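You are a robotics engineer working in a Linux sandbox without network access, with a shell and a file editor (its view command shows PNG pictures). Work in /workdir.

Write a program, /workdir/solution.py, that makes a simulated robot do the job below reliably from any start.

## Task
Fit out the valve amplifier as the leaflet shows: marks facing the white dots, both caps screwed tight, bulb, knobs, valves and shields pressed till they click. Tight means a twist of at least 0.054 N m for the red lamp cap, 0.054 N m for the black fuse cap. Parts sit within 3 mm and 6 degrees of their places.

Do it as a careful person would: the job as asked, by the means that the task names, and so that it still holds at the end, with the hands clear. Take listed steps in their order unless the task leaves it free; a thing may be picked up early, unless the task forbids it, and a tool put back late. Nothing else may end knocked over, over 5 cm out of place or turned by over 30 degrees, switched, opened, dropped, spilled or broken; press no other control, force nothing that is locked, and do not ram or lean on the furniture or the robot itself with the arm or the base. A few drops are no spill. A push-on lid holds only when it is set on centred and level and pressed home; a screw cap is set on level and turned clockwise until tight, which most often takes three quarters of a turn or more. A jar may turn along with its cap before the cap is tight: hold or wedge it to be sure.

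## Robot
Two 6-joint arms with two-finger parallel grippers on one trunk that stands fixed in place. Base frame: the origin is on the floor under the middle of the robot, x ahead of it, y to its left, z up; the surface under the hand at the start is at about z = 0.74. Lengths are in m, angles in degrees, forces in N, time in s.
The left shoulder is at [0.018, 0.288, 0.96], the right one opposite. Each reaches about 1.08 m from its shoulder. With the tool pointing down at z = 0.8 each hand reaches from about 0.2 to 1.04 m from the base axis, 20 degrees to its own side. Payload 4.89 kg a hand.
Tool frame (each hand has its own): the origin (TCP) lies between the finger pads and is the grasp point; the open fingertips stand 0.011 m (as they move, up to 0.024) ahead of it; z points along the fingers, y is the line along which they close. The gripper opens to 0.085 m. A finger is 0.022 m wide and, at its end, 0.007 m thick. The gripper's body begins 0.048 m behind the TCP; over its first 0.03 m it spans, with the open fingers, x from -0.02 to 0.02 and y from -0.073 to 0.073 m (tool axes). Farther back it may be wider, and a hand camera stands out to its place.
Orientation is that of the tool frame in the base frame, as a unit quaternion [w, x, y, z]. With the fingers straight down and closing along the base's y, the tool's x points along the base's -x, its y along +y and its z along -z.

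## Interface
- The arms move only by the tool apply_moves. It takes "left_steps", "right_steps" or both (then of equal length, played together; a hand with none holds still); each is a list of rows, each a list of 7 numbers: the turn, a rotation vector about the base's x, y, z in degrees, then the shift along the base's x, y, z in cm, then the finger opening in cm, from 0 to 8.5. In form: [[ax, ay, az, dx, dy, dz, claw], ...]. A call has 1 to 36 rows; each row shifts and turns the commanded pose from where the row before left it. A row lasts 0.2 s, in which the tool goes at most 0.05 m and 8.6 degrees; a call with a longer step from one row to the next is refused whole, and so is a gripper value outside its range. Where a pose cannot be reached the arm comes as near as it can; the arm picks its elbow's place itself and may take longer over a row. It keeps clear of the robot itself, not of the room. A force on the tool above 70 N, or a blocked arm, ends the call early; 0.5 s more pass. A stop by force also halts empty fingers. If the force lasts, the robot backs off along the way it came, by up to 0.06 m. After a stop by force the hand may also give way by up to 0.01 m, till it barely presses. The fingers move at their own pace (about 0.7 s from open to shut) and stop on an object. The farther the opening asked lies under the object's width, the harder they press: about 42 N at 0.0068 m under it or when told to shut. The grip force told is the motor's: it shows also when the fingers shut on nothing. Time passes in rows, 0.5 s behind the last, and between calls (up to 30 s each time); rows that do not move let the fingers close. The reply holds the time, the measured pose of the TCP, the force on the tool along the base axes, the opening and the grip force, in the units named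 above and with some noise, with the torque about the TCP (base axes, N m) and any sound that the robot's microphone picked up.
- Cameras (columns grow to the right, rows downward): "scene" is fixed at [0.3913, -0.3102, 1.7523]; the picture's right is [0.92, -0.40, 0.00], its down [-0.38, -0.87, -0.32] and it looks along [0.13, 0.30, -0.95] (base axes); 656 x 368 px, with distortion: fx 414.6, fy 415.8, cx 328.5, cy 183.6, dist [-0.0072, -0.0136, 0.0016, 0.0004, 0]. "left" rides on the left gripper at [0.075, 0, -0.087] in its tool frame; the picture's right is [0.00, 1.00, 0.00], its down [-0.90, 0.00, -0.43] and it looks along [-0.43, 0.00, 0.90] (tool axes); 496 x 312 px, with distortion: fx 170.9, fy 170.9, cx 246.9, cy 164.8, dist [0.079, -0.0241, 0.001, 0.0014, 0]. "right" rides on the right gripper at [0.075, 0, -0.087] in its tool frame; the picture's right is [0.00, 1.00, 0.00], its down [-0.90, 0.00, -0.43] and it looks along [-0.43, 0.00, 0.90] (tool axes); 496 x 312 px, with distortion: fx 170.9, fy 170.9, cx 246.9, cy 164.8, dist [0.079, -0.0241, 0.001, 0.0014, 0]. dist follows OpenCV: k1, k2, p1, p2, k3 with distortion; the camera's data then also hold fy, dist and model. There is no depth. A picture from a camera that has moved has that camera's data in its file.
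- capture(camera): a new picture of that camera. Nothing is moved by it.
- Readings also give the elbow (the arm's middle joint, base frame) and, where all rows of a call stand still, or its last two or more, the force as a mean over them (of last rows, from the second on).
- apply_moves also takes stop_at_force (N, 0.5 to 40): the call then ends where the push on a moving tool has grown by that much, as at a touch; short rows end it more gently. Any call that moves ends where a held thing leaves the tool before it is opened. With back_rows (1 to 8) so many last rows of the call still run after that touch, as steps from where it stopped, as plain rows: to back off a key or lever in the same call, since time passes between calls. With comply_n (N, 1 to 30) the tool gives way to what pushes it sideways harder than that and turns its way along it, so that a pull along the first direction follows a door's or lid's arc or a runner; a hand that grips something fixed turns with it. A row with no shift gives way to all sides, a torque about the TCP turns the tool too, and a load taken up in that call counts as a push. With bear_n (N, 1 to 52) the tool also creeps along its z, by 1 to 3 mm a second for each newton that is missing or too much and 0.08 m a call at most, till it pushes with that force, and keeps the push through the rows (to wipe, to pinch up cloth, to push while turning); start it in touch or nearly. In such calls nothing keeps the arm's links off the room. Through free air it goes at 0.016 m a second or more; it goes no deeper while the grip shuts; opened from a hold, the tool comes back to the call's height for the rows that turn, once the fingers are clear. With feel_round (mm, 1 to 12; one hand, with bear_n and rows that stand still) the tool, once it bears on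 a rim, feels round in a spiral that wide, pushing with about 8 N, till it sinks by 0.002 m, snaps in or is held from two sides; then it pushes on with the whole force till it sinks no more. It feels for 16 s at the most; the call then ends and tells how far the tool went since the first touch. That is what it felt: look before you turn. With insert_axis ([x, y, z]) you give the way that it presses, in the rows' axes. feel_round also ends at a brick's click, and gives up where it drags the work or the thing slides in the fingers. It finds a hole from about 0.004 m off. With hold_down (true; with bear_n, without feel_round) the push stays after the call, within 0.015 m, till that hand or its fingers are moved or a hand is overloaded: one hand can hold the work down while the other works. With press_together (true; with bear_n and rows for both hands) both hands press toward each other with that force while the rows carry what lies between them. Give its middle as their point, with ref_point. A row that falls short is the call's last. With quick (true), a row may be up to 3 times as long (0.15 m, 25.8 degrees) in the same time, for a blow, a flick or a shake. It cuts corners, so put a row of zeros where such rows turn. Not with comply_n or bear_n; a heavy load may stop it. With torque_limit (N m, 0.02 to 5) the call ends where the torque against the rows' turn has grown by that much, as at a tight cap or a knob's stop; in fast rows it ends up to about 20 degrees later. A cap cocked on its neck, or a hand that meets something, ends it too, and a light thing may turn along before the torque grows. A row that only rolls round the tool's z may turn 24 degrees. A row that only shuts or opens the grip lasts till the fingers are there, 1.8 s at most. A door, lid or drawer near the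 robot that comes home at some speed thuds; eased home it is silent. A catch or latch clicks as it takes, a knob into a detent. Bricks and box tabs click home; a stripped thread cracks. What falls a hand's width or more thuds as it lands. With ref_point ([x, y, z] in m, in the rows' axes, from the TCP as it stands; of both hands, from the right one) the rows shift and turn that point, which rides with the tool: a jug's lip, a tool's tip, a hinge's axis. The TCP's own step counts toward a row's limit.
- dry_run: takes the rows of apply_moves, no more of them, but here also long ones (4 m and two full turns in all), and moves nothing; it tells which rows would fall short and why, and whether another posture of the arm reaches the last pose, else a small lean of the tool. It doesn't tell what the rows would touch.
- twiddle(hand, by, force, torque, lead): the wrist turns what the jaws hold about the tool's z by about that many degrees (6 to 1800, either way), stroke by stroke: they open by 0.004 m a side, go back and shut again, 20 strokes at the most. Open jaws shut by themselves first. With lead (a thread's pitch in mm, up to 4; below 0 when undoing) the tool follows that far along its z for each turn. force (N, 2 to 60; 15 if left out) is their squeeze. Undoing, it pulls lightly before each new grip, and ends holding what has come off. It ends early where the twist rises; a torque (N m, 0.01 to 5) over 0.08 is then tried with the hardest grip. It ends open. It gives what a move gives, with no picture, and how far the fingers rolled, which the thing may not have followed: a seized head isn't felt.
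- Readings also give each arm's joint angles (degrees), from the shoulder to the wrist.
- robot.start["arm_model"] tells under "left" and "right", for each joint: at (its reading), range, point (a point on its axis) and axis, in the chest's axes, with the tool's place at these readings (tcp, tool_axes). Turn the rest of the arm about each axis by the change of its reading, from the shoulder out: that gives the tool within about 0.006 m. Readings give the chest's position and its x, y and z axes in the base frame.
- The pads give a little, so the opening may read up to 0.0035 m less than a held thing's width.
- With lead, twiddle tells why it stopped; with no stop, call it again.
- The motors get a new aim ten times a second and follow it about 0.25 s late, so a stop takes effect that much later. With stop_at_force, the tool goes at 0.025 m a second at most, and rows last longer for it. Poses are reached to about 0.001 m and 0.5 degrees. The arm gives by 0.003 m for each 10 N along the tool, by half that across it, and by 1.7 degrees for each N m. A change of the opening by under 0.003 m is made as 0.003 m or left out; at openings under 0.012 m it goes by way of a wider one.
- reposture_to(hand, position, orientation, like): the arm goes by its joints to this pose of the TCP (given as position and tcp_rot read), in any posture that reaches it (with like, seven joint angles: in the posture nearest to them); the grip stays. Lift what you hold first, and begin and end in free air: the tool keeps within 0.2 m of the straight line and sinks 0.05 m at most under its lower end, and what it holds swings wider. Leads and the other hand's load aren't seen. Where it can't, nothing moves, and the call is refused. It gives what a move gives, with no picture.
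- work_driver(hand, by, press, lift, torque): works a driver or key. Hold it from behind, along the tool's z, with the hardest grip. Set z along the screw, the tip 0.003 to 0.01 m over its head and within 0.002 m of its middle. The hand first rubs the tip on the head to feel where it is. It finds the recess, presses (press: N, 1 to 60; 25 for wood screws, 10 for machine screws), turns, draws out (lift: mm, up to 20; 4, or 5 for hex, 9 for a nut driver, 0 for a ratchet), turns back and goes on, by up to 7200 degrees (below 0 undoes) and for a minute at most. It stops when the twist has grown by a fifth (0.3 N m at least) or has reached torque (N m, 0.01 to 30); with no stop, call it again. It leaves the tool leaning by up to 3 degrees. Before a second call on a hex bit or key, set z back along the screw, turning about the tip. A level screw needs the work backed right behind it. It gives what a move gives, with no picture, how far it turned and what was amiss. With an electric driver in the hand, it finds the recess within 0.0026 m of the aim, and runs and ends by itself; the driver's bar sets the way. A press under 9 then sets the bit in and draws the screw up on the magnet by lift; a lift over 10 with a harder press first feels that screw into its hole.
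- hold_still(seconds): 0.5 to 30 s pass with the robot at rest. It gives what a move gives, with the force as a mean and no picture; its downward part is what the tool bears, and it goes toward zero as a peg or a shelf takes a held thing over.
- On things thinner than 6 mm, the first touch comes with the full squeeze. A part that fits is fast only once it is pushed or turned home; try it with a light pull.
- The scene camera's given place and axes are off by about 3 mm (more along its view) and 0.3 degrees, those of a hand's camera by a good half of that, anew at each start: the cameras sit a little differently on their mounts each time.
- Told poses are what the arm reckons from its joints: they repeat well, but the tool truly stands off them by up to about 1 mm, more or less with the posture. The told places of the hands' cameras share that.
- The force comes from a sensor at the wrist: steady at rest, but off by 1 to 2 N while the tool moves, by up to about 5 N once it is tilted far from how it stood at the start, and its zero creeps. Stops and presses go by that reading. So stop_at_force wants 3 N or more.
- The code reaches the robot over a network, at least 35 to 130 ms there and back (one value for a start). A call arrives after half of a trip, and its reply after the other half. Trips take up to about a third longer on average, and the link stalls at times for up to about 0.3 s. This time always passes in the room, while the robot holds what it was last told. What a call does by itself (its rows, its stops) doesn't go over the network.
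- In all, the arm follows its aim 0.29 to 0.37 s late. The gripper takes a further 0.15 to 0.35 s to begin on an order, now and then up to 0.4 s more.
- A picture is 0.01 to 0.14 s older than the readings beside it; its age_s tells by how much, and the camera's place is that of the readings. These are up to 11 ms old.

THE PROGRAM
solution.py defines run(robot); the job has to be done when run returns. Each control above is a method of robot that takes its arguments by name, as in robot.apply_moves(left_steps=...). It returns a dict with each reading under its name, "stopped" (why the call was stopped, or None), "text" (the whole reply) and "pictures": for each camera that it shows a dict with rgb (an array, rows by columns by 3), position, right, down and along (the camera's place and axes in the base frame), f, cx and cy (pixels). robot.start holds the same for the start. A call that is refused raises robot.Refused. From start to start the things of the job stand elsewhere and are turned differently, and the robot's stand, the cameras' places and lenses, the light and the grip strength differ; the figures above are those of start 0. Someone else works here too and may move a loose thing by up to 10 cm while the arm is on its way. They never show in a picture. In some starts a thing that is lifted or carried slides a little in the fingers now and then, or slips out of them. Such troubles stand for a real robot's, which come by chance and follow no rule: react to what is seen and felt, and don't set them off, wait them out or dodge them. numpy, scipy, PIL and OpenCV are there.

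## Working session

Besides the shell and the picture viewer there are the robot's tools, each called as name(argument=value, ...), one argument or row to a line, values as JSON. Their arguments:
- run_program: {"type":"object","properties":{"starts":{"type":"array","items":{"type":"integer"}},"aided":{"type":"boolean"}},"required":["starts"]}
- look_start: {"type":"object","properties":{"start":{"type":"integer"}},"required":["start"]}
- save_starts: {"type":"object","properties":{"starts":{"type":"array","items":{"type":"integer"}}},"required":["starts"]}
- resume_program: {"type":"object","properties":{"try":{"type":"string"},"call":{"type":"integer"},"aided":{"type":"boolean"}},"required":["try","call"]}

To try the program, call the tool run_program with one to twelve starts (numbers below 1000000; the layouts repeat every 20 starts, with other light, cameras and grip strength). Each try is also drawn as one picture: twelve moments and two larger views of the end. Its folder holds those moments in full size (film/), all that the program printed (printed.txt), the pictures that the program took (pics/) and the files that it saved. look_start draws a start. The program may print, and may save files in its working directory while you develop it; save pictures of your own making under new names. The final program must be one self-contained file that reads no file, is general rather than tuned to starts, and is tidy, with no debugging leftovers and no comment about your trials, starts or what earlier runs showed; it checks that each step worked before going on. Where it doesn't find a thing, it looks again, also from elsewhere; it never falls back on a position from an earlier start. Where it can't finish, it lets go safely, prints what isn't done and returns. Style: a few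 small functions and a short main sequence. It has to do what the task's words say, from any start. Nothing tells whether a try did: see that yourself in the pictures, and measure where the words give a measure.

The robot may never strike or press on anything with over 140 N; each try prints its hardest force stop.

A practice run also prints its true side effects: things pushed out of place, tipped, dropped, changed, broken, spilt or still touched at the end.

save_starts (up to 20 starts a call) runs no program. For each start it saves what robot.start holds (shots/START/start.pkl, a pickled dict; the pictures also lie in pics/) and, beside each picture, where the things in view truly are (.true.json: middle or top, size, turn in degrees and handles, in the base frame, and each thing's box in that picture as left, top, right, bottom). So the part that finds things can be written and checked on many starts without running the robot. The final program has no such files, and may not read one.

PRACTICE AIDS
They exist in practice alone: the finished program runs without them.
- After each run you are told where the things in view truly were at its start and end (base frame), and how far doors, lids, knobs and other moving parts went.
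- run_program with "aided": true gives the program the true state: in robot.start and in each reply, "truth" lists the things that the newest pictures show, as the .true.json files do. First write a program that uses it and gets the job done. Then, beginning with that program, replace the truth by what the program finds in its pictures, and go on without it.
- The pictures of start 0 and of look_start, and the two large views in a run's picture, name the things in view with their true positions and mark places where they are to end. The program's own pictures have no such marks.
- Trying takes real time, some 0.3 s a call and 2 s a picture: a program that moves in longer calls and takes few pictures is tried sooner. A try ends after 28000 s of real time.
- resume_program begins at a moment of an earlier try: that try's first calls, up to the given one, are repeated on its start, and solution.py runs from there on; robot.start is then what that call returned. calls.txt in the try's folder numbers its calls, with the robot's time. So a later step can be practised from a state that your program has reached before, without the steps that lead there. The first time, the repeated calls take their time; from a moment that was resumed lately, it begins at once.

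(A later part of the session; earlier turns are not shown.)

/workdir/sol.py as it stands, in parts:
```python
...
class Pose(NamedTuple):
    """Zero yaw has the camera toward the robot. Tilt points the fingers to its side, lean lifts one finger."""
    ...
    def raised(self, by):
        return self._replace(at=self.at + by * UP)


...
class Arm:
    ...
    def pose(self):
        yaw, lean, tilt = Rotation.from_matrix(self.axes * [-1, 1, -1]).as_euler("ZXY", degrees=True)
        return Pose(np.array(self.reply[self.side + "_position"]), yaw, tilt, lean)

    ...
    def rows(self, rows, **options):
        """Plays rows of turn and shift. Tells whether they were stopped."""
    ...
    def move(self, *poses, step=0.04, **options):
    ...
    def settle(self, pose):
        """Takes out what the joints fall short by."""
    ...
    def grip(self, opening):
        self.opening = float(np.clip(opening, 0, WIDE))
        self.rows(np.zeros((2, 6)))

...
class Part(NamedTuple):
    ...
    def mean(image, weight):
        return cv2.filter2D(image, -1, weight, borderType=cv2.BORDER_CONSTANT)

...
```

```bash
cd /workdir && cat dev.py ed.py mk.sh wrap.py
```

```text
import re,sys,pickle,numpy as np,time,traceback,os
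np.set_printoptions(precision=4,suppress=True,linewidth=170,legacy='1.25')
LOG=None; STOP=2
def log(*a):
    print(*a,file=LOG or sys.stdout)
def extra(t): 
    t=' | '.join(l for l in t.split('\n') if not re.match(r'(time|left_|right_|chest|left joints|right joints)',l))
    t=re.sub(r'; the commanded pose [^|]*','',t)
    t=re.sub(r'stopped in row (\d+) \(\w+ hand\):',r'row\1',t)
    return t.replace('the force on the tool changed by as much as was asked','FSTOP').replace('it sank and bears again, or is held from two sides','SANK')
class Spy:
    def __init__(s,r):
        global LOG
        LOG=open('log.txt','w',buffering=1)
        s.r=r; s.start=r.start; s.Refused=r.Refused; s.truth=r.start.get('truth'); s.n=0; s.t=0
    def __getattr__(s,name):
        def f(**k):
            x=getattr(s.r,name)(**k); s.n+=1; s.t=x.get('time',s.t)
            if 'truth' in x: s.truth=x['truth']
            if name=='capture': log(f'  #{s.n} pic',k['camera']); return x
            if name=='dry_run': log('  dry',x['text']); return x
            h=k.get('hand') or ('left' if 'left_steps' in k else 'right')
            o={a:b for a,b in k.items() if not a.endswith('steps') and a not in('hand','insert_axis')}
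            log(f'  #{s.n}',h[0].upper(),len(k.get(h+'_steps',[])),o or '','t',x['time'],x[h+'_position'],'F',x[h+'_wrist_force'],'w',x[h+'_gripper_width'],x[h+'_grip_force'],extra(x['text']))
            return x
        return f
NAMES={'fuse':'mains fuse','rectifier':'rectifier valve','power valve':'power valve','small valve':'small valve','shield':'valve shield','lamp cap':'red lamp cap','fuse cap':'black fuse cap','bulb':'pilot bulb','black knob':'black amplifier knob','cream knob':'cream amplifier knob'}
def instrument(S,robot):
    """logs what the program's steps do"""
    spy=Spy(robot); mm=lambda a:(np.asarray(a)*1e3).round(1); st=dict(views=[],n=0)
    def P(p): return f'{p.kind.name} {p.middle[:2].round(3)} h{p.heading:.0f} fit{p.fit:.2f}'+(' wood' if p.in_wood else '')
    def tr(kind,at):
        ts=[t for t in spy.truth or [] if t['name']==NAMES[kind.name] and np.hypot(*(t['centre']-at)[:2])<.02]
        return min(ts,key=lambda t:np.hypot(*(t['centre']-at)[:2])) if ts else None
    def hook(owner,name,pre=None,post=None):
        f=getattr(owner,name,None)
        if not f: return
        def g(*a,**k):
            if pre: pre(*a,**k)
            r=f(*a,**k)
            if post: post(r,*a,**k)
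            return r
        setattr(owner,name,g)
    def keep(tag,v,**k):
        st['n']+=1; pickle.dump(dict(view=(v.picture,tuple(v.pose),v.opening,v.at,v.axes),truth=spy.truth,call=spy.n,**k),open(f'{tag}_{st["n"]:03d}.pkl','wb'))
    def look(v,arm): st['last']=v
    hook(S.Arm,'look',post=look)
    hook(S,'calibrate',post=lambda r,b,a:(st.update(b=b),log('CAL',a.side,np.array(a.amp),mm(a.mount[:3]),np.degrees(a.mount[3:]).round(2))))
    hook(S,'survey',post=lambda r,b,*a:log('SURVEY',len(b.parts),'weak:',[P(p) for p in b.parts if p.fit<.72]))
    def insp(r,b,part,arm=None):
        ps=[p for p in b.parts if b.watcher(p)]; o=''
        for p in ps:
            t=tr(p.kind,p.middle); o+=P(p)+(f' err{mm(p.middle-t["centre"])[:2]} yaw{t["yaw"]}' if t else '')
            if t and p.kind in S.KNOBS: o+=f' markerr {S.wrap(p.heading-t["yaw"]-90):.0f}'
        keep('insp',st['last'],amp=tuple(b.amp),parts=[(p.kind.name,*p[1:]) for p in ps],asked=(part.kind.name,*part[1:]),loaded=[S.SEATS.index(x) for x in b.loaded])
        log('INSPECT',f'{st["n"]}',P(part),'->',o)
    hook(S,'inspect',post=insp)
    hook(S,'pick_up',pre=lambda b,g:log('PICK',g.arm.side,P(g.part),f'yaw{g.pose.yaw:.0f} tilt{g.pose.tilt:.0f} open{mm(g.opening)}'),post=lambda r,b,g:log('HELD',g.part.kind.name,mm(g.arm.width),mm(g.arm.held.foot)))
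    hook(S,'lay_aside',pre=lambda b,a:log('LAY',a.held.part.kind.name))
    hook(S,'roll_free',pre=lambda b,p:log('ROLL',P(p)))
    def true(s,a):
        amp=st['b'].amp; o=np.array([round((amp.x+.004)/.05)*.05-.004+s.u,round((amp.y-.01)/.05)*.05+.01+s.v,0]); t=tr(s.kind,o)
        return f'T({(t["centre"][0]-o[0])*1e3:.0f},{(t["centre"][1]-o[1])*1e3:.0f},{(t["centre"][2]-s.kind.length/2-s.home)*1e3:.0f},{t["tilt"]})' if t else ''
    def mark(r,v,k):
        if k.middle[2]>.78:
            t=tr(k.kind,k.middle); keep('mark',v,knob=(k.kind.name,*k[1:])); log('MARK',st['n'],round(r,1),t and t['yaw']+90)
    hook(S,'find_mark',post=mark)
    def foot(a,tag):
        s=st.get('seat'); 
        if s and st.get('setting') and a.held:
            f=a.pose.at+a.axes@a.held.foot; st['setting'].append(f'{tag}{mm(f-a.amp.point(s.u,s.v,s.home))}'+('*' if a.clicked else '')+true(s,a))
        elif s and not a.held: log('TIPS',s.kind.name,tag,mm(a.tips-s.home-s.kind.length),'*'*a.clicked)
    hook(S.Arm,'lower',post=lambda r,a,*x,**k:foot(a,'touch' if r else 'free'))
    hook(S.Arm,'bear',post=lambda r,a,f,**k:foot(a,('feel' if k else 'bear')+str(f)))
    si=S.set_in
    def set_in(b,a,s,*x):
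        st['setting']=[f'{s.kind.name} {a.side[0]} in{mm(s.inside-s.home)}']
        try: return si(b,a,s,*x)
        finally: log('SET',*st.pop('setting'))
    S.set_in=set_in
    hook(S,'find_stripe',post=lambda r,v,f,*a:(keep('stripe',v,foot=f,found=r),log('STRIPE',st['n'],r and round(r,1),[(t['yaw'],t['tilt']) for t in spy.truth or [] if 'valve' in t['name'] and np.hypot(*(t['centre']-f)[:2])<.01])))
    hook(S,'fit',pre=lambda b,s:(st.update(seat=s),log('FIT',S.SEATS.index(s),s.kind.name,'call',spy.n,'t',spy.t)),post=lambda r,b,s:log('DONE' if r else 'FAILED',s.kind.name))
    def say(*a):
        log('SAYS',*a,'call',spy.n)
        if 'way round' not in a[0]: print(*a)
    S.print=say
    ft=S.fit
    def fit(b,s):
        if st.get('bad',0)>=STOP: return False
        r=ft(b,s); st['bad']=st.get('bad',0)+(not r); return r
    S.fit=fit
    return spy
def sub(f,a,b,n=1):
    f=f if '.' in f else __import__('glob').glob(f'/workdir/src/{f}_*.py')[0]
    s=open(f).read(); assert a in s,(f,a); open(f,'w').write(s.replace(a,b) if n==0 else s.replace(a,b,n))
def put(f,name,text):
    """replace a top-level def/class (or method if name starts with spaces)"""
    import re
    f=f if '.' in f else __import__('glob').glob(f'/workdir/src/{f}_*.py')[0]
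    s=open(f).read(); ind=' '*(len(name)-len(name.lstrip())); name=name.strip()
    m=re.search(rf'^{ind}(def|class) {name}\b.*\n(?:(?:{ind} .*)?\n)*',s+'\n',re.M); assert m,name
    body=m.group(0); tail=len(body)-len(body.rstrip('\n'))
    s=(s+'\n')[:m.start()]+(text.strip('\n')+'\n'*tail if text.strip() else '')+(s+'\n')[m.end():]
    open(f,'w').write(s.rstrip('\n')+'\n')
#!/bin/bash
cat /workdir/src/[0-9]*.py > /workdir/sol.py
import sys; sys.path.insert(0,'/workdir')
import dev, sol
def run(robot):
    sol.run(dev.instrument(sol,robot))
```

```bash
cd /workdir && ls runs | tail -12; grep -n "FIT\|SET\|TIPS\|SAYS" runs/015_start4/log.txt | cut -c1-260 | head -90
```

```text
013_start7
014_start0
015_start2
015_start3
015_start4
015_start8
016_start2
016_start25
016_start3
016_start4
016_start46
016_start8
60:FIT 0 fuse call 54 t 145.7
77:SET fuse r in12.0 touch[-0.2  0.7 17.3]T(0,0,17,1) bear5[ 0.2  0.8 13.3]T(0,0,14,1) feel5[-0.7  0.7 -0.5]T(0,0,-0,1)
87:TIPS fuse touch -1.5 
90:FIT 1 bulb call 78 t 207.6
110:SET bulb r in7.0 touch[ 0.9  0.8 10.3]T(-1,0,9,1) bear6[0.4 0.6 6.5]T(0,0,5,3)
122:TIPS bulb touch 0.2 
124:TIPS bulb bear15 -1.5 *
127:FIT 2 fuse cap call 107 t 261.3
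162:SET fuse cap r in7.0 touch[ 0.6  0.2 19.9]
163:SAYS fuse cap: the fuse cap is the wrong way round call 134
185:SET fuse cap r in7.0 touch[0.8 1.1 2.7]
207:TIPS fuse cap touch -0.9 
210:FIT 3 lamp cap call 173 t 490.4
252:SET lamp cap r in5.2 touch[0.9 1.1 4.6]
279:TIPS lamp cap touch -0.5 
282:FIT 4 cream knob call 234 t 695.8
301:SET cream knob r in6.3 touch[ 0.5 -0.1 10.7]T(-1,0,11,0) bear10[ 1.7 -0.   0.9]T(0,0,1,1)
309:FIT 5 cream knob call 254 t 730.0
333:SET cream knob r in6.3 touch[ 0.2  0.6 10.2]T(1,0,10,0) bear10[0.2 0.4 1.3]T(0,0,1,0)
341:FIT 6 black knob call 279 t 769.2
362:SET black knob l in6.3 touch[ 0.6 -0.9  9.7]T(0,-0,10,0) bear10[ 0.2 -1.   0.9]T(0,-0,1,0)
373:FIT 7 black knob call 303 t 817.1
396:SET black knob l in6.3 touch[0.7 0.1 1.2]T(0,-0,1,1)
403:FIT 8 black knob call 326 t 857.4
424:SET black knob r in6.3 touch[1.3 0.6 9.1]T(0,0,9,1) bear10[1.6 0.5 1.1]T(0,0,1,1)
435:FIT 9 small valve call 350 t 904.7
459:SET small valve l in4.3 touch[0.4 4.3 7.9]*T(-0,5,6,1) touch[ 0.6 -0.3  5.9]T(-0,0,6,1) bear17[ 1.1 -0.8 -0.7]*T(-0,0,0,1)
463:FIT 10 small valve call 372 t 954.0
487:SET small valve l in4.3 touch[0.3 3.7 6.7]*T(-2,5,6,0) touch[ 0.9 -0.6  5.8]T(-1,0,6,2) bear17[ 1.3 -0.8 -0.7]*T(-1,0,0,2)
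491:FIT 11 small valve call 394 t 999.3
514:SET small valve l in4.3 touch[0.1 3.9 7.2]*T(-1,5,6,1) touch[ 0.4 -0.8  7.1]T(-0,0,7,0) bear17[ 0.9 -1.  -0.7]*T(-0,0,0,1)
518:FIT 12 shield call 415 t 1040.6
560:SET shield r in4.5 touch[0.1 0.  5. ]T(-1,-1,6,1) bear6[-0.4  0.5 -0.7]T(-1,-1,1,3)
574:TIPS shield touch -0.2 
576:TIPS shield bear15 -0.5 
578:TIPS shield bear22 -1.3 *
581:FIT 13 shield call 464 t 1147.6
625:SET shield r in4.5 touch[-0.1 -0.1 54.9]T(-1,-1,54,178)
626:SAYS shield: the shield is the wrong way round call 500
652:SET shield r in4.5 touch[0.  0.8 2.4]T(-1,-1,5,1)
666:TIPS shield touch 0.2 
668:TIPS shield bear15 -0.3 
670:TIPS shield bear22 -1.5 *
673:FIT 14 shield call 537 t 1293.4
714:SET shield r in4.5 touch[ 0.2  0.1 53.6]T(-2,-1,53,179)
715:SAYS shield: the shield is the wrong way round call 570
744:SET shield r in4.5 touch[0.8 0.5 3.1]T(-0,-1,5,1)
754:TIPS shield touch -0.1 
756:TIPS shield bear15 -0.1 
758:TIPS shield bear22 -1.3 *
761:FIT 15 rectifier call 606 t 1433.5
805:SET rectifier r in9.4 touch[1.  3.6 8. ]*T(-0,3,12,1) touch[ 0.5  1.3 11.8]T(-1,0,12,1) bear9[0.6 1.1 7.6]T(-1,-1,7,1)
828:TIPS rectifier bear15 -21.4 
830:TIPS rectifier bear22 -26.0 *
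834:FIT 16 power valve call 662 t 1552.0
860:SET power valve l in9.4 touch[1.7 4.3 9.9]*T(1,5,12,1) touch[ 0.5 -0.6  9.8]T(-0,-0,10,0) bear9[ 0.3 -0.7  6. ]T(-0,-0,6,0)
893:TIPS power valve bear15 -19.5 
895:TIPS power valve bear22 -24.5 *
899:FIT 17 power valve call 714 t 1648.6
944:SET power valve l in9.4 touch[ 1.1  4.4 12.2]*T(-0,5,13,1) touch[ 0.2 -0.6  9.6]T(-0,0,10,1) bear9[ 0.2 -0.6  6.1]T(-1,0,6,1)
968:TIPS power valve bear15 -20.0 
970:TIPS power valve bear22 -25.2 *
976:SAYS The amplifier is fitted out. call 775
```

```bash
cd /workdir && sed -n '448,462p;566,580p;806,833p' runs/015_start4/log.txt | cut -c1-240; for s in 2 3 8; do echo == $s; grep "SET small\|TIPS small\|SAYS small" runs/015_start$s/log.txt | cut -c1-260; done
```

```text
  #361 L 2  t 934.0 [0.7856, 0.2833, 0.7654] F [-3.8, 0.7, -0.4] w 0.0208 16.5 
  #362 L 4  t 935.5 [0.7854, 0.2835, 0.7958] F [-4.2, 0.3, -1.2] w 0.0208 16.6 
HELD small valve 20.8 [20.5 -0.  41.8]
  #363 L 24  t 941.1 [0.6806, 0.0837, 0.8579] F [-0.1, -3.1, -4.3] w 0.0212 16.4 
  #364 L 1  t 942.0 [0.6809, 0.0888, 0.8467] F [0.2, -3.0, -4.5] w 0.0212 16.5 
  #365 L 12 {'stop_at_force': 4} t 944.2 [0.6807, 0.0888, 0.8429] F [0.2, -3.4, -4.0] w 0.0208 16.5 row8 FSTOP
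  #366 L 1  t 945.1 [0.681, 0.0888, 0.847] F [0.0, -3.0, -4.6] w 0.0208 16.2 
  #367 L 1  t 946.0 [0.6804, 0.0851, 0.8482] F [0.1, -2.6, -5.0] w 0.0208 16.0 
  #368 L 1  t 946.9 [0.6805, 0.0842, 0.8479] F [0.2, -2.5, -4.8] w 0.0208 16.6 
  #369 L 13 {'stop_at_force': 4} t 949.3 [0.681, 0.0845, 0.8425] F [1.0, -2.9, -3.3] w 0.0208 16.9 row9 FSTOP
  #370 L 5 {'bear_n': 17} t 951.0 [0.6807, 0.0842, 0.8357] F [1.3, -3.4, 13.5] w 0.0208 16.8 heard: snap
SET small valve l in4.3 touch[0.4 4.3 7.9]*T(-0,5,6,1) touch[ 0.6 -0.3  5.9]T(-0,0,6,1) bear17[ 1.1 -0.8 -0.7]*T(-0,0,0,1)
  #371 L 2  t 952.7 [0.6807, 0.0841, 0.8357] F [0.3, -2.6, -4.2] w 0.0288 0.0 
  #372 L 3  t 954.0 [0.6802, 0.0847, 0.8659] F [0.6, -2.9, -4.7] w 0.0288 0.0 
DONE small valve
  #454 R 1  t 1133.3 [0.6946, 0.0834, 0.9121] F [-0.5, -0.1, 0.1] w 0.0 22.8 
  #455 R 1  t 1134.2 [0.6942, 0.0824, 0.9134] F [-0.2, 0.1, -0.2] w 0.0 23.0 
  #456 R 7 {'stop_at_force': 6} t 1136.3 [0.6944, 0.0829, 0.8825] F [-0.1, 0.0, 0.0] w 0.0 22.8 
  #457 R 1  t 1137.2 [0.6942, 0.0832, 0.8837] F [-0.7, -0.2, 0.0] w 0.0 22.8 
  #458 R 1  t 1138.1 [0.6941, 0.0833, 0.8826] F [-0.4, -0.3, 0.5] w 0.0 22.6 
  #459 R 1  t 1139.0 [0.6951, 0.0822, 0.8836] F [-0.3, 0.5, -0.2] w 0.0 23.0 
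  #460 R 1  t 1139.9 [0.694, 0.0832, 0.8834] F [-0.3, 0.2, 0.0] w 0.0 22.4 
  #461 R 16 {'stop_at_force': 4} t 1143.3 [0.6947, 0.0833, 0.8734] F [-0.5, -0.2, 0.7] w 0.0 18.6 row14 FSTOP
TIPS shield touch -0.2 
  #462 R 5 {'bear_n': 15} t 1145.0 [0.6947, 0.0833, 0.873] F [-1.4, -0.2, 14.6] w 0.0 18.0 
TIPS shield bear15 -0.5 
  #463 R 5 {'bear_n': 22} t 1146.7 [0.6946, 0.0833, 0.8722] F [-4.5, -2.7, 22.1] w 0.0 17.8 heard: snap
TIPS shield bear22 -1.3 *
  #464 R 1  t 1147.6 [0.6945, 0.0832, 0.8798] F [-0.3, 0.2, -0.4] w 0.0 22.8 
DONE shield
  #642 R 2  t 1522.9 [0.6851, -0.1651, 0.8659] F [-1.1, 0.7, -0.4] w 0.0408 0.1 
  #643 R 3  t 1524.2 [0.685, -0.1651, 0.9022] F [-1.4, 0.0, -1.0] w 0.0408 0.1 
  #644 R 11  t 1527.2 [0.6942, -0.1654, 0.9171] F [-0.6, 0.1, 0.0] w 0.0408 0.1 
  #645 R 6 {'stop_at_force': 6} t 1529.1 [0.6943, -0.1656, 0.8873] F [-0.6, 0.2, 0.0] w 0.0408 0.1 
  #646 R 2  t 1531.3 [0.6944, -0.1657, 0.8875] F [-1.1, 0.5, -0.3] w 0.0328 16.5 
  #647 pic right
STRIPE 36 None [(175.0, 2)]
  #648 R 7  t 1533.5 [0.695, -0.1657, 0.8879] F [1.8, -1.7, 1.7] w 0.0328 16.3 
  #649 R 2  t 1535.0 [0.6945, -0.1652, 0.8878] F [-0.7, 0.3, -0.3] w 0.0408 0.0 
  #650 R 13  t 1538.3 [0.6944, -0.1652, 0.8874] F [-1.1, 0.2, 0.2] w 0.0408 0.1 
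  #651 R 2  t 1540.5 [0.6945, -0.1652, 0.8875] F [-0.8, 0.5, 0.0] w 0.0332 16.4 
  #652 R 6  t 1542.4 [0.6944, -0.166, 0.8876] F [0.7, 1.5, 0.2] w 0.0332 16.1 
  #653 R 2  t 1543.5 [0.6944, -0.166, 0.8876] F [0.8, 1.8, -0.1] w 0.0332 16.5 
  #654 pic right
STRIPE 37 -187.1 [(-96.0, 2)]
  #655 R 1  t 1544.5 [0.6944, -0.1655, 0.8873] F [0.9, 0.2, 2.1] w 0.0328 16.6 
  #656 pic right
STRIPE 38 -178.7 [(-88.0, 1)]
  #657 R 1  t 1545.5 [0.6943, -0.1657, 0.8875] F [-0.4, 0.8, 0.3] w 0.0328 16.5 
  #658 pic right
STRIPE 39 -179.9 [(-89.0, 1)]
  #659 R 5 {'bear_n': 15} t 1547.3 [0.6949, -0.1653, 0.8855] F [-1.0, 0.5, 14.4] w 0.0328 16.7 
TIPS rectifier bear15 -21.4 
  #660 R 5 {'bear_n': 22} t 1549.0 [0.6954, -0.1646, 0.8809] F [-2.5, 1.9, 18.1] w 0.0328 16.1 heard: snap
TIPS rectifier bear22 -26.0 *
  #661 R 2  t 1550.7 [0.6953, -0.1646, 0.8809] F [-0.8, 0.7, 0.0] w 0.0408 0.1 
  #662 R 3  t 1552.0 [0.6939, -0.1662, 0.9118] F [-0.9, 1.1, -0.5] w 0.0408 0.1 
DONE rectifier
== 2
SET small valve l in4.3 touch[-0.   3.8  8.9]T(-1,4,6,1) touch[0.8 0.2 6. ]T(-0,0,6,1) bear17[0.8 0.1 3.1]T(-0,0,3,1)
TIPS small valve touch 4.4 
TIPS small valve bear15 3.1 
TIPS small valve bear22 1.3 
TIPS small valve bear30 0.2 *
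SET small valve r in4.3 touch[-0.3  4.7  5.9]*T(1,4,6,1) touch[0.  0.1 7.1]T(1,0,7,1) bear17[-0.3  1.   2.6]T(-0,0,3,1)
TIPS small valve touch 4.1 
TIPS small valve bear15 3.0 
TIPS small valve bear22 2.4 
TIPS small valve bear30 1.8 
SAYS small valve: the small valve did not click call 410
TIPS small valve touch 3.7 
TIPS small valve bear15 3.3 
TIPS small valve bear22 2.5 
TIPS small valve bear30 1.8 
SAYS small valve: the small valve did not click call 422
TIPS small valve free -6.6 
SAYS small valve: the small valve is not in its seat call 430
SET small valve l in4.3 touch[-0.   3.4  9.4]*T(-1,3,6,0) touch[1.2 0.4 7.2]T(-0,0,7,0) bear17[1.1 0.6 2.8]T(-0,0,3,1)
TIPS small valve touch 4.8 
TIPS small valve bear15 3.1 
TIPS small valve bear22 1.1 
TIPS small valve bear30 0.3 *
SAYS small valve: the small valve is not in the fingers call 529
SAYS small valve: the small valve is not in the fingers call 548
SAYS small valve: the small valve is not in the fingers call 597
SAYS small valve: the small valve is not in the fingers call 643
SAYS small valve: the small valve is not in the fingers call 684
== 3
SET small valve l in4.3 touch[0.2 4.6 7.2]*T(-1,5,6,0) touch[0.7 0.2 7. ]T(0,1,7,1) bear17[0.6 0.  2.5]T(0,0,3,1)
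TIPS small valve touch 4.2 
TIPS small valve bear15 3.2 
TIPS small valve bear22 0.2 *
SET small valve r in4.3 touch[-0.4  4.6  5.4]*T(-2,6,6,0) touch[ 0.5 -0.7  6. ]T(-1,1,6,2) bear17[ 0.5 -0.8  3.3]T(-1,1,3,2)
TIPS small valve touch 4.4 
TIPS small valve bear15 2.7 
TIPS small valve bear22 0.6 *
SET small valve l in4.3 touch[-0.3  4.   6.1]*T(0,4,7,1) touch[-0.5  0.4  7.3]T(0,1,7,1) bear17[-0.6  0.3  3.2]T(0,1,4,1)
TIPS small valve touch 4.5 
TIPS small valve bear15 3.2 
TIPS small valve bear22 0.2 *
== 8
SET small valve l in4.3 touch[0.4 4.2 7.6]*T(0,3,6,0) touch[0.7 0.5 6.3]T(0,0,6,1) bear17[0.6 0.8 2.7]T(0,0,3,1)
TIPS small valve touch 4.6 
TIPS small valve bear15 3.1 
TIPS small valve bear22 0.7 *
SET small valve l in4.3 touch[0.1 3.9 7.3]*T(-1,3,6,1) touch[1. 1. 7.]T(0,0,7,0) bear17[1.3 0.8 2.7]T(0,0,3,1)
TIPS small valve touch 4.6 
TIPS small valve bear15 3.2 
TIPS small valve bear22 2.5 
TIPS small valve bear30 0.5 *
SET small valve l in4.3 touch[-0.3  3.2  6.7]*T(-1,3,6,1) touch[0.6 0.9 7. ]T(0,-0,7,1) bear17[0.8 0.9 2.6]T(-1,-0,3,1)
TIPS small valve touch 4.6 
TIPS small valve bear15 3.1 
TIPS small valve bear22 0.7 *
```

```bash
cd /workdir; sed -n '186,209p;253,281p' runs/015_start4/log.txt | cut -c1-330; grep -n "twiddle" runs/015_start4/calls.txt | cut -c1-200
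```

```text
  #152 R 2  t 376.0 [0.622, -0.1693, 0.8323] F [-1.0, -0.3, 0.1] w 0.028 0.1 
  #153 R 3  t 377.4 [0.6213, -0.1689, 0.8724] F [-1.5, -0.4, -0.1] w 0.028 0.2 
  #154 R 12  t 380.5 [0.6389, -0.1689, 0.8675] F [-0.6, 0.0, 0.6] w 0.032 0.0 
  #155 R 1  t 381.4 [0.6378, -0.1696, 0.8676] F [-0.5, -0.1, 0.1] w 0.032 0.1 
  #156 R 1  t 382.4 [0.6388, -0.1688, 0.8676] F [-0.3, 0.0, 0.2] w 0.032 0.1 
  #157 R 1  t 383.3 [0.6387, -0.1689, 0.8677] F [-0.3, 0.2, 0.2] w 0.032 0.0 
  #158 R 6 {'stop_at_force': 6} t 385.2 [0.6377, -0.1695, 0.8387] F [-0.3, 0.3, 0.4] w 0.032 0.0 
  #159 R 1  t 386.1 [0.6379, -0.1697, 0.8376] F [-0.1, 0.2, 0.5] w 0.032 0.1 
  #160 R 1  t 387.0 [0.6386, -0.1689, 0.8375] F [-0.9, 0.0, 0.2] w 0.032 0.0 
  #161 R 1  t 387.9 [0.6385, -0.1688, 0.8385] F [-0.7, 0.2, 0.5] w 0.032 0.0 
  #162 R 1  t 388.8 [0.6378, -0.1696, 0.8377] F [-0.4, -0.4, 0.6] w 0.032 0.1 
  #163 R 0 {'by': 900, 'force': 15, 'torque': 0.07, 'lead': 1} t 451.4 [0.6399, -0.1677, 0.8364] F [-0.8, 0.1, 0.2] w 0.0296 0.0 fingers rolled: 900.0 | strokes: 7
  #164 R 0 {'by': 900, 'force': 15, 'torque': 0.07, 'lead': 1} t 476.6 [0.6401, -0.1677, 0.8362] F [-0.8, 0.1, 0.3] w 0.0304 0.1 fingers rolled: 161.0 | strokes: 4 | stopped: the twist at the wrist rose to the torque asked for
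  #165 R 4  t 478.2 [0.6402, -0.1677, 0.8659] F [-0.8, 0.3, 0.2] w 0.0304 0.0 
  #166 R 5  t 480.0 [0.6381, -0.1684, 0.8924] F [-1.0, 0.1, 0.1] w 0.0 22.8 
  #167 R 1  t 480.9 [0.6388, -0.1693, 0.8922] F [-1.0, 0.2, 0.1] w 0.0 23.1 
  #168 R 1  t 481.8 [0.6384, -0.1701, 0.8932] F [-0.8, -0.1, 0.2] w 0.0 22.2 
  #169 R 1  t 482.7 [0.6384, -0.17, 0.893] F [-1.1, 0.2, 0.4] w 0.0 22.4 
  #170 R 1  t 483.6 [0.6381, -0.1683, 0.8921] F [-0.8, 0.3, 0.4] w 0.0 22.5 
  #171 R 6 {'stop_at_force': 6} t 485.5 [0.6382, -0.1692, 0.8625] F [-0.5, 0.0, 0.6] w 0.0 22.9 
  #172 R 18 {'stop_at_force': 4} t 489.5 [0.638, -0.169, 0.8496] F [-0.5, -0.1, 1.0] w 0.0 17.3 row17 FSTOP
TIPS fuse cap touch -0.9 
  #173 R 1  t 490.4 [0.6383, -0.1692, 0.8693] F [-0.5, 0.2, 0.3] w 0.0 22.4 
DONE fuse cap
  #208 R 2  t 575.5 [0.6213, -0.1257, 0.8326] F [-1.4, -0.3, 0.2] w 0.0272 0.0 
  #209 R 3  t 576.8 [0.6215, -0.1256, 0.8732] F [-2.2, -0.3, -0.6] w 0.0276 0.1 
  #210 R 11  t 580.2 [0.6384, -0.1269, 0.8647] F [-0.8, 0.3, -0.1] w 0.0316 0.1 
  #211 R 1  t 581.1 [0.6384, -0.1269, 0.8647] F [-0.8, 0.3, 0.3] w 0.0316 0.1 
  #212 R 1  t 582.0 [0.6385, -0.1256, 0.8657] F [-0.9, 0.1, -0.4] w 0.0316 0.0 
  #213 R 1  t 582.9 [0.6385, -0.1257, 0.8655] F [-1.1, 0.1, -0.4] w 0.0316 0.0 
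  #214 R 1  t 583.8 [0.6376, -0.1267, 0.8655] F [-0.8, 0.1, -0.1] w 0.0316 0.0 
  #215 R 7 {'stop_at_force': 6} t 586.0 [0.6388, -0.1258, 0.8356] F [-1.0, 0.1, 0.5] w 0.0316 0.1 
  #216 R 1  t 586.9 [0.6388, -0.1259, 0.8355] F [-0.9, 0.2, 0.2] w 0.0316 0.2 
  #217 R 1  t 587.8 [0.6388, -0.1259, 0.8356] F [-1.1, 0.2, 0.2] w 0.0316 0.0 
  #218 R 1  t 588.7 [0.6378, -0.1266, 0.8345] F [-1.1, 0.4, 0.1] w 0.0316 0.1 
  #219 R 1  t 589.6 [0.6388, -0.1259, 0.8357] F [-1.1, 0.4, 0.5] w 0.0316 0.1 
  #220 R 0 {'by': 900, 'force': 15, 'torque': 0.07, 'lead': 1} t 652.2 [0.6395, -0.1248, 0.8332] F [-1.3, 0.4, -0.1] w 0.03 0.1 fingers rolled: 900.0 | strokes: 7
  #221 R 0 {'by': 900, 'force': 15, 'torque': 0.07, 'lead': 1} t 677.8 [0.6395, -0.1248, 0.8329] F [-0.7, 0.4, -0.3] w 0.0296 0.0 fingers rolled: 162.0 | strokes: 4 | stopped: the twist at the wrist rose to the torque asked for
  #222 R 4  t 679.3 [0.6393, -0.1249, 0.8633] F [-1.2, 0.2, -0.5] w 0.0296 0.1 
  #223 R 6  t 681.9 [0.6387, -0.1256, 0.8881] F [-1.0, 0.2, -0.8] w 0.0 22.7 
  #224 R 1  t 683.0 [0.6387, -0.1256, 0.888] F [-0.8, 0.6, -0.5] w 0.0 22.7 
  #225 R 1  t 683.9 [0.638, -0.1267, 0.8884] F [-1.1, 0.3, -0.3] w 0.0 22.7 
  #226 R 1  t 684.8 [0.638, -0.1266, 0.8883] F [-0.9, 0.2, -0.3] w 0.0 22.2 
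  #227 R 1  t 685.7 [0.6387, -0.1258, 0.888] F [-1.1, 0.1, -0.6] w 0.0 22.4 
  #228 R 6 {'stop_at_force': 6} t 687.7 [0.6381, -0.1265, 0.8578] F [-1.1, 0.7, 0.2] w 0.0 22.6 
  #229 R 1  t 688.6 [0.638, -0.1265, 0.8581] F [-1.3, 0.5, -0.1] w 0.0 22.6 
  #230 R 1  t 689.5 [0.638, -0.1265, 0.858] F [-1.1, 0.2, -0.3] w 0.0 22.7 
  #231 R 1  t 690.4 [0.638, -0.1265, 0.858] F [-0.9, 0.6, 0.4] w 0.0 22.3 
  #232 R 1  t 691.3 [0.6386, -0.1255, 0.8581] F [-0.8, 0.3, 0.3] w 0.0 22.7 
  #233 R 16 {'stop_at_force': 4} t 694.9 [0.639, -0.1256, 0.8475] F [-0.7, -0.2, 0.0] w 0.0 22.8 row15 FSTOP
TIPS lamp cap touch -0.5 
  #234 R 1  t 695.8 [0.6387, -0.1256, 0.8679] F [-1.3, 0.4, -0.7] w 0.0 22.5 
DONE lamp cap
163:163 451.4 s twiddle
164:164 476.6 s twiddle
220:220 652.2 s twiddle
221:221 677.8 s twiddle
```

```bash
cd /workdir && cat > solution.py <<'EOF'
import sys; sys.path.insert(0,'/workdir')
import numpy as np, sol as S
def run(robot):
    f=open('log.txt','w',buffering=1)
    a=S.Arm(robot,'right')
    def tr(n):
        return [(t['yaw'],round(t['centre'][2],4)) for t in a.reply.get('truth',[]) if t['name']==n]
    for name,xy,z,w in (('red lamp cap',(0.6395,-0.1250),0.8335,0.0195),('black fuse cap',(0.6398,-0.1680),0.8365,0.0197)):
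        a.opening=0.032
        a.move(S.Pose(np.array([*xy,0.875]),40.))
        p=S.Pose(np.array([*xy,z]),40.)
        a.move(p,step=.005); a.settle(p)
        a.grip(w-.007)
        a.rows(np.zeros((4,6)))
        print(name,a.reply['right_wrist_torque'],a.reply['right_wrist_force'],a.width,tr(name),file=f)
        t0=a.reply['right_wrist_torque'][2]
        for i in range(26):
            d=1 if i<10 else 3
            a.rows([[0,0,-d,0,0,0]]+[[0]*6]*3)
            print(round(a.pose.yaw,1),round(a.reply['right_wrist_torque'][2]-t0,3),a.reply['right_wrist_force'],tr(name),[l for l in a.reply['text'].split('\n') if 'heard' in l],file=f)
        a.grip(0.032); a.move(a.pose.raised(.04))
EOF
```

```text
(no output)
```

resume_program(
  try="015_start4",
  call=234,
  aided=true,
)

```text
start 4: the program ran to its end; ended at 798 s after 66 calls; force stops 0; side effects: none; picture: runs/017_start4/film.png
truly, at the start (base frame, m): mains fuse middle [0.841, -0.315, 0.761], turned -65.0 degrees; small valve middle [0.756, 0.329, 0.75], turned 173.0 degrees; valve shield middle [0.555, -0.06, 0.755], turned -101.0 degrees; small valve middle [0.721, 0.349, 0.75], turned -116.0 degrees; valve shield middle [0.61, -0.239, 0.755], turned 155.0 degrees; small valve middle [0.79, 0.266, 0.75], turned 108.0 degrees; valve shield middle [0.83, -0.054, 0.755], turned -86.0 degrees; power valve middle [0.472, 0.015, 0.755], turned -59.0 degrees; power valve middle [0.525, 0.267, 0.756], turned -107.0 degrees; rectifier valve middle [0.504, 0.17, 0.756], turned -84.0 degrees; cream amplifier knob middle [0.508, -0.275, 0.749], turned 157.0 degrees; black amplifier knob middle [0.556, 0.028, 0.749], turned -29.0 degrees; black amplifier knob middle [0.849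, 0.061, 0.749], turned -177.0 degrees; black amplifier knob middle [0.491, -0.18, 0.749], turned 137.0 degrees; cream amplifier knob middle [0.768, -0.261, 0.749], turned -123.0 degrees; pilot bulb middle [0.605, -0.335, 0.745], turned -38.0 degrees
truly, at the end (base frame, m): mains fuse middle [0.64, -0.168, 0.806], turned -72.0 degrees; small valve middle [0.756, 0.329, 0.75], turned 173.0 degrees; valve shield middle [0.557, -0.012, 0.755], turned -57.0 degrees; small valve middle [0.721, 0.349, 0.75], turned -116.0 degrees; valve shield middle [0.61, -0.239, 0.755], turned 155.0 degrees; small valve middle [0.79, 0.266, 0.75], turned 108.0 degrees; valve shield middle [0.83, -0.054, 0.755], turned -86.0 degrees; power valve middle [0.472, 0.015, 0.755], turned -59.0 degrees; power valve middle [0.525, 0.267, 0.756], turned -107.0 degrees; rectifier valve middle [0.504, 0.17, 0.756], turned -84.0 degrees; cream amplifier knob middle [0.508, -0.275, 0.749], turned 157.0 degrees; black amplifier knob middle [0.556, 0.028, 0.749], turned -29.0 degrees; black amplifier knob middle [0.849, 0.061, 0.749], turned -177.0 degrees; black amplifier knob middle [0.491, -0.18, 0.749], turned 137.0 degrees; cream amplifier knob middle [0.768, -0.261, 0.749], turned -123.0 degrees; pilot bulb middle [0.64, -0.125, 0.804], turned 178.0 degrees
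```

```bash
cd /workdir && cat runs/017_start4/log.txt | cut -c1-150
```

```text
red lamp cap [-0.05, -0.07, -0.02] [-0.9, 0.2, 2.9] 0.0192 []
38.8 0.05 [-0.7, 0.2, 0.0] [] []
37.7 0.01 [-0.2, 0.1, 0.5] [] []
36.7 0.06 [-0.8, 0.5, 3.0] [] []
35.9 0.07 [-0.2, 0.2, 0.7] [] []
34.9 0.03 [-0.1, 0.3, 0.6] [] []
33.9 0.04 [-0.5, 0.3, -0.1] [] []
32.9 0.04 [-0.6, 0.0, 0.0] [] []
32.0 0.05 [-1.1, 0.5, 2.7] [] []
30.9 0.03 [-0.6, 0.7, -0.4] [] []
29.8 0.06 [-0.7, 0.5, 0.0] [] []
26.8 0.06 [-1.1, -0.2, 2.5] [] []
23.9 0.05 [-0.5, 0.1, 0.2] [] []
21.2 0.17 [-1.1, 0.2, 0.5] [] []
17.9 0.14 [-1.2, -0.1, 0.2] [] []
14.9 0.11 [-0.8, 0.4, -0.2] [] []
11.9 0.14 [-0.6, 0.6, -0.1] [] []
8.9 0.09 [-0.7, 0.3, 0.2] [] []
5.8 0.13 [-0.6, -0.1, 0.4] [] []
3.1 0.06 [-1.0, 0.1, 0.1] [] []
0.0 0.07 [-1.5, -0.2, 0.1] [] []
-3.2 0.06 [-0.9, -0.1, 2.4] [] []
-6.2 0.06 [-1.2, 0.1, 0.1] [] []
-9.4 -0.01 [-1.3, 0.5, 0.3] [] []
-12.1 0.08 [-0.2, 0.0, -0.1] [] []
-14.7 0.13 [-1.6, -0.1, 0.1] [] []
-17.9 0.21 [-1.1, 0.2, -0.1] [] []
black fuse cap [-0.04, -0.13, 0.03] [-0.9, 0.3, 0.4] 0.0196 []
38.9 0.01 [-0.4, 0.2, 0.1] [] []
38.0 0.04 [-0.5, 0.6, 0.5] [] []
37.1 0.03 [-0.2, 0.6, 0.0] [] []
36.1 0.0 [-0.7, 1.0, 0.3] [] []
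35.2 0.01 [-1.0, 0.7, 0.7] [] []
34.1 0.0 [-0.7, 0.8, -0.1] [] []
33.1 -0.01 [-0.6, 0.2, 0.5] [] []
32.0 -0.05 [-0.7, 0.5, 0.1] [] []
30.9 -0.07 [-0.6, 0.3, 0.6] [] []
30.0 -0.02 [-1.2, 0.7, 0.4] [] []
27.2 -0.02 [-0.1, 0.3, 0.2] [] []
24.1 -0.03 [-0.3, 0.5, 0.3] [] []
21.1 -0.01 [-0.6, 0.8, 0.2] [] []
18.1 0.07 [-0.9, 0.3, 0.3] [] []
15.3 0.09 [-0.1, 0.7, 0.2] [] []
12.3 0.1 [-1.1, 0.2, 0.6] [] []
9.4 0.09 [-0.5, 0.2, 0.3] [] []
6.3 0.05 [-0.7, 0.6, 0.4] [] []
3.2 0.05 [-0.7, -0.1, 0.1] [] []
0.2 0.05 [-0.7, 0.4, 0.1] [] []
-2.9 0.05 [-0.6, 0.4, -0.3] [] []
-5.8 0.03 [-0.7, 0.4, 0.6] [] []
-8.8 0.0 [-1.3, 0.3, 0.2] [] []
-11.9 -0.08 [-0.9, 0.4, 0.3] [] []
-15.1 -0.01 [-1.4, 1.0, 0.3] [] []
-17.9 0.06 [-0.3, -0.1, 0.5] [] []
```

```bash
cd /workdir && cat > solution.py <<'EOF'
import sys; sys.path.insert(0,'/workdir')
import numpy as np, sol as S
def run(robot):
    f=open('log.txt','w',buffering=1)
    a=S.Arm(robot,'right')
    name='red lamp cap'
    def tr():
        r=robot.capture(camera='right')
        return [(t['yaw'],round(t['centre'][2],4)) for t in r.get('truth',[]) if t['name']==name]
    def tq(n=4):
        v=[]
        for i in range(n):
            r=robot.hold_still(seconds=2); v.append(r['right_wrist_torque'][2]); a.reply=r
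        return round(np.mean(v),3),v
    def turn(d):
        n=int(abs(d)/8)+1
        a.rows([[0,0,d/n,0,0,0]]*n)
    a.opening=0.03
    print(robot.start['text'],file=f)
    turn(140-a.pose.yaw)
    print('open',tq(8),tr(),file=f)
    a.grip(0.0195-.007)
    print('shut',tq(8),tr(),a.width,file=f)
    for d in [30]*3+[10]*21:
        turn(-d)
        h=[l for l in a.reply['text'].split('\n') if 'heard' in l]
        print(round(a.pose.yaw,1),tq(),a.reply['right_wrist_force'],tr(),a.width,h,file=f)
    a.grip(0.032); print('open',tq(8),tr(),file=f); a.move(a.pose.raised(.04))
EOF
```

```text
(no output)
```

resume_program(
  try="015_start4",
  call=220,
  aided=true,
)

```text
start 4: the program ran to its end; ended at 1000 s after 175 calls; force stops 0; side effects: none; picture: runs/018_start4/film.png
truly, at the start (base frame, m): mains fuse middle [0.841, -0.315, 0.761], turned -65.0 degrees; small valve middle [0.756, 0.329, 0.75], turned 173.0 degrees; valve shield middle [0.555, -0.06, 0.755], turned -101.0 degrees; small valve middle [0.721, 0.349, 0.75], turned -116.0 degrees; valve shield middle [0.61, -0.239, 0.755], turned 155.0 degrees; small valve middle [0.79, 0.266, 0.75], turned 108.0 degrees; valve shield middle [0.83, -0.054, 0.755], turned -86.0 degrees; power valve middle [0.472, 0.015, 0.755], turned -59.0 degrees; power valve middle [0.525, 0.267, 0.756], turned -107.0 degrees; rectifier valve middle [0.504, 0.17, 0.756], turned -84.0 degrees; cream amplifier knob middle [0.508, -0.275, 0.749], turned 157.0 degrees; black amplifier knob middle [0.556, 0.028, 0.749], turned -29.0 degrees; black amplifier knob middle [0.849, 0.061, 0.749], turned -177.0 degrees; black amplifier knob middle [0.491, -0.18, 0.749], turned 137.0 degrees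; cream amplifier knob middle [0.768, -0.261, 0.749], turned -123.0 degrees; pilot bulb middle [0.605, -0.335, 0.745], turned -38.0 degrees
truly, at the end (base frame, m): mains fuse middle [0.639, -0.168, 0.806], turned -72.0 degrees; small valve middle [0.756, 0.329, 0.75], turned 173.0 degrees; valve shield middle [0.557, -0.012, 0.755], turned -57.0 degrees; small valve middle [0.721, 0.349, 0.75], turned -116.0 degrees; valve shield middle [0.61, -0.239, 0.755], turned 155.0 degrees; small valve middle [0.79, 0.266, 0.75], turned 108.0 degrees; valve shield middle [0.83, -0.054, 0.755], turned -86.0 degrees; power valve middle [0.472, 0.015, 0.755], turned -59.0 degrees; power valve middle [0.525, 0.267, 0.756], turned -107.0 degrees; rectifier valve middle [0.504, 0.17, 0.756], turned -84.0 degrees; cream amplifier knob middle [0.508, -0.275, 0.749], turned 157.0 degrees; black amplifier knob middle [0.556, 0.028, 0.749], turned -29.0 degrees; black amplifier knob middle [0.849, 0.061, 0.749], turned -177.0 degrees; black amplifier knob middle [0.491, -0.18, 0.749], turned 137.0 degrees; cream amplifier knob middle [0.768, -0.261, 0.749], turned -123.0 degrees; pilot bulb middle [0.64, -0.125, 0.804], turned 178.0 degrees
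```

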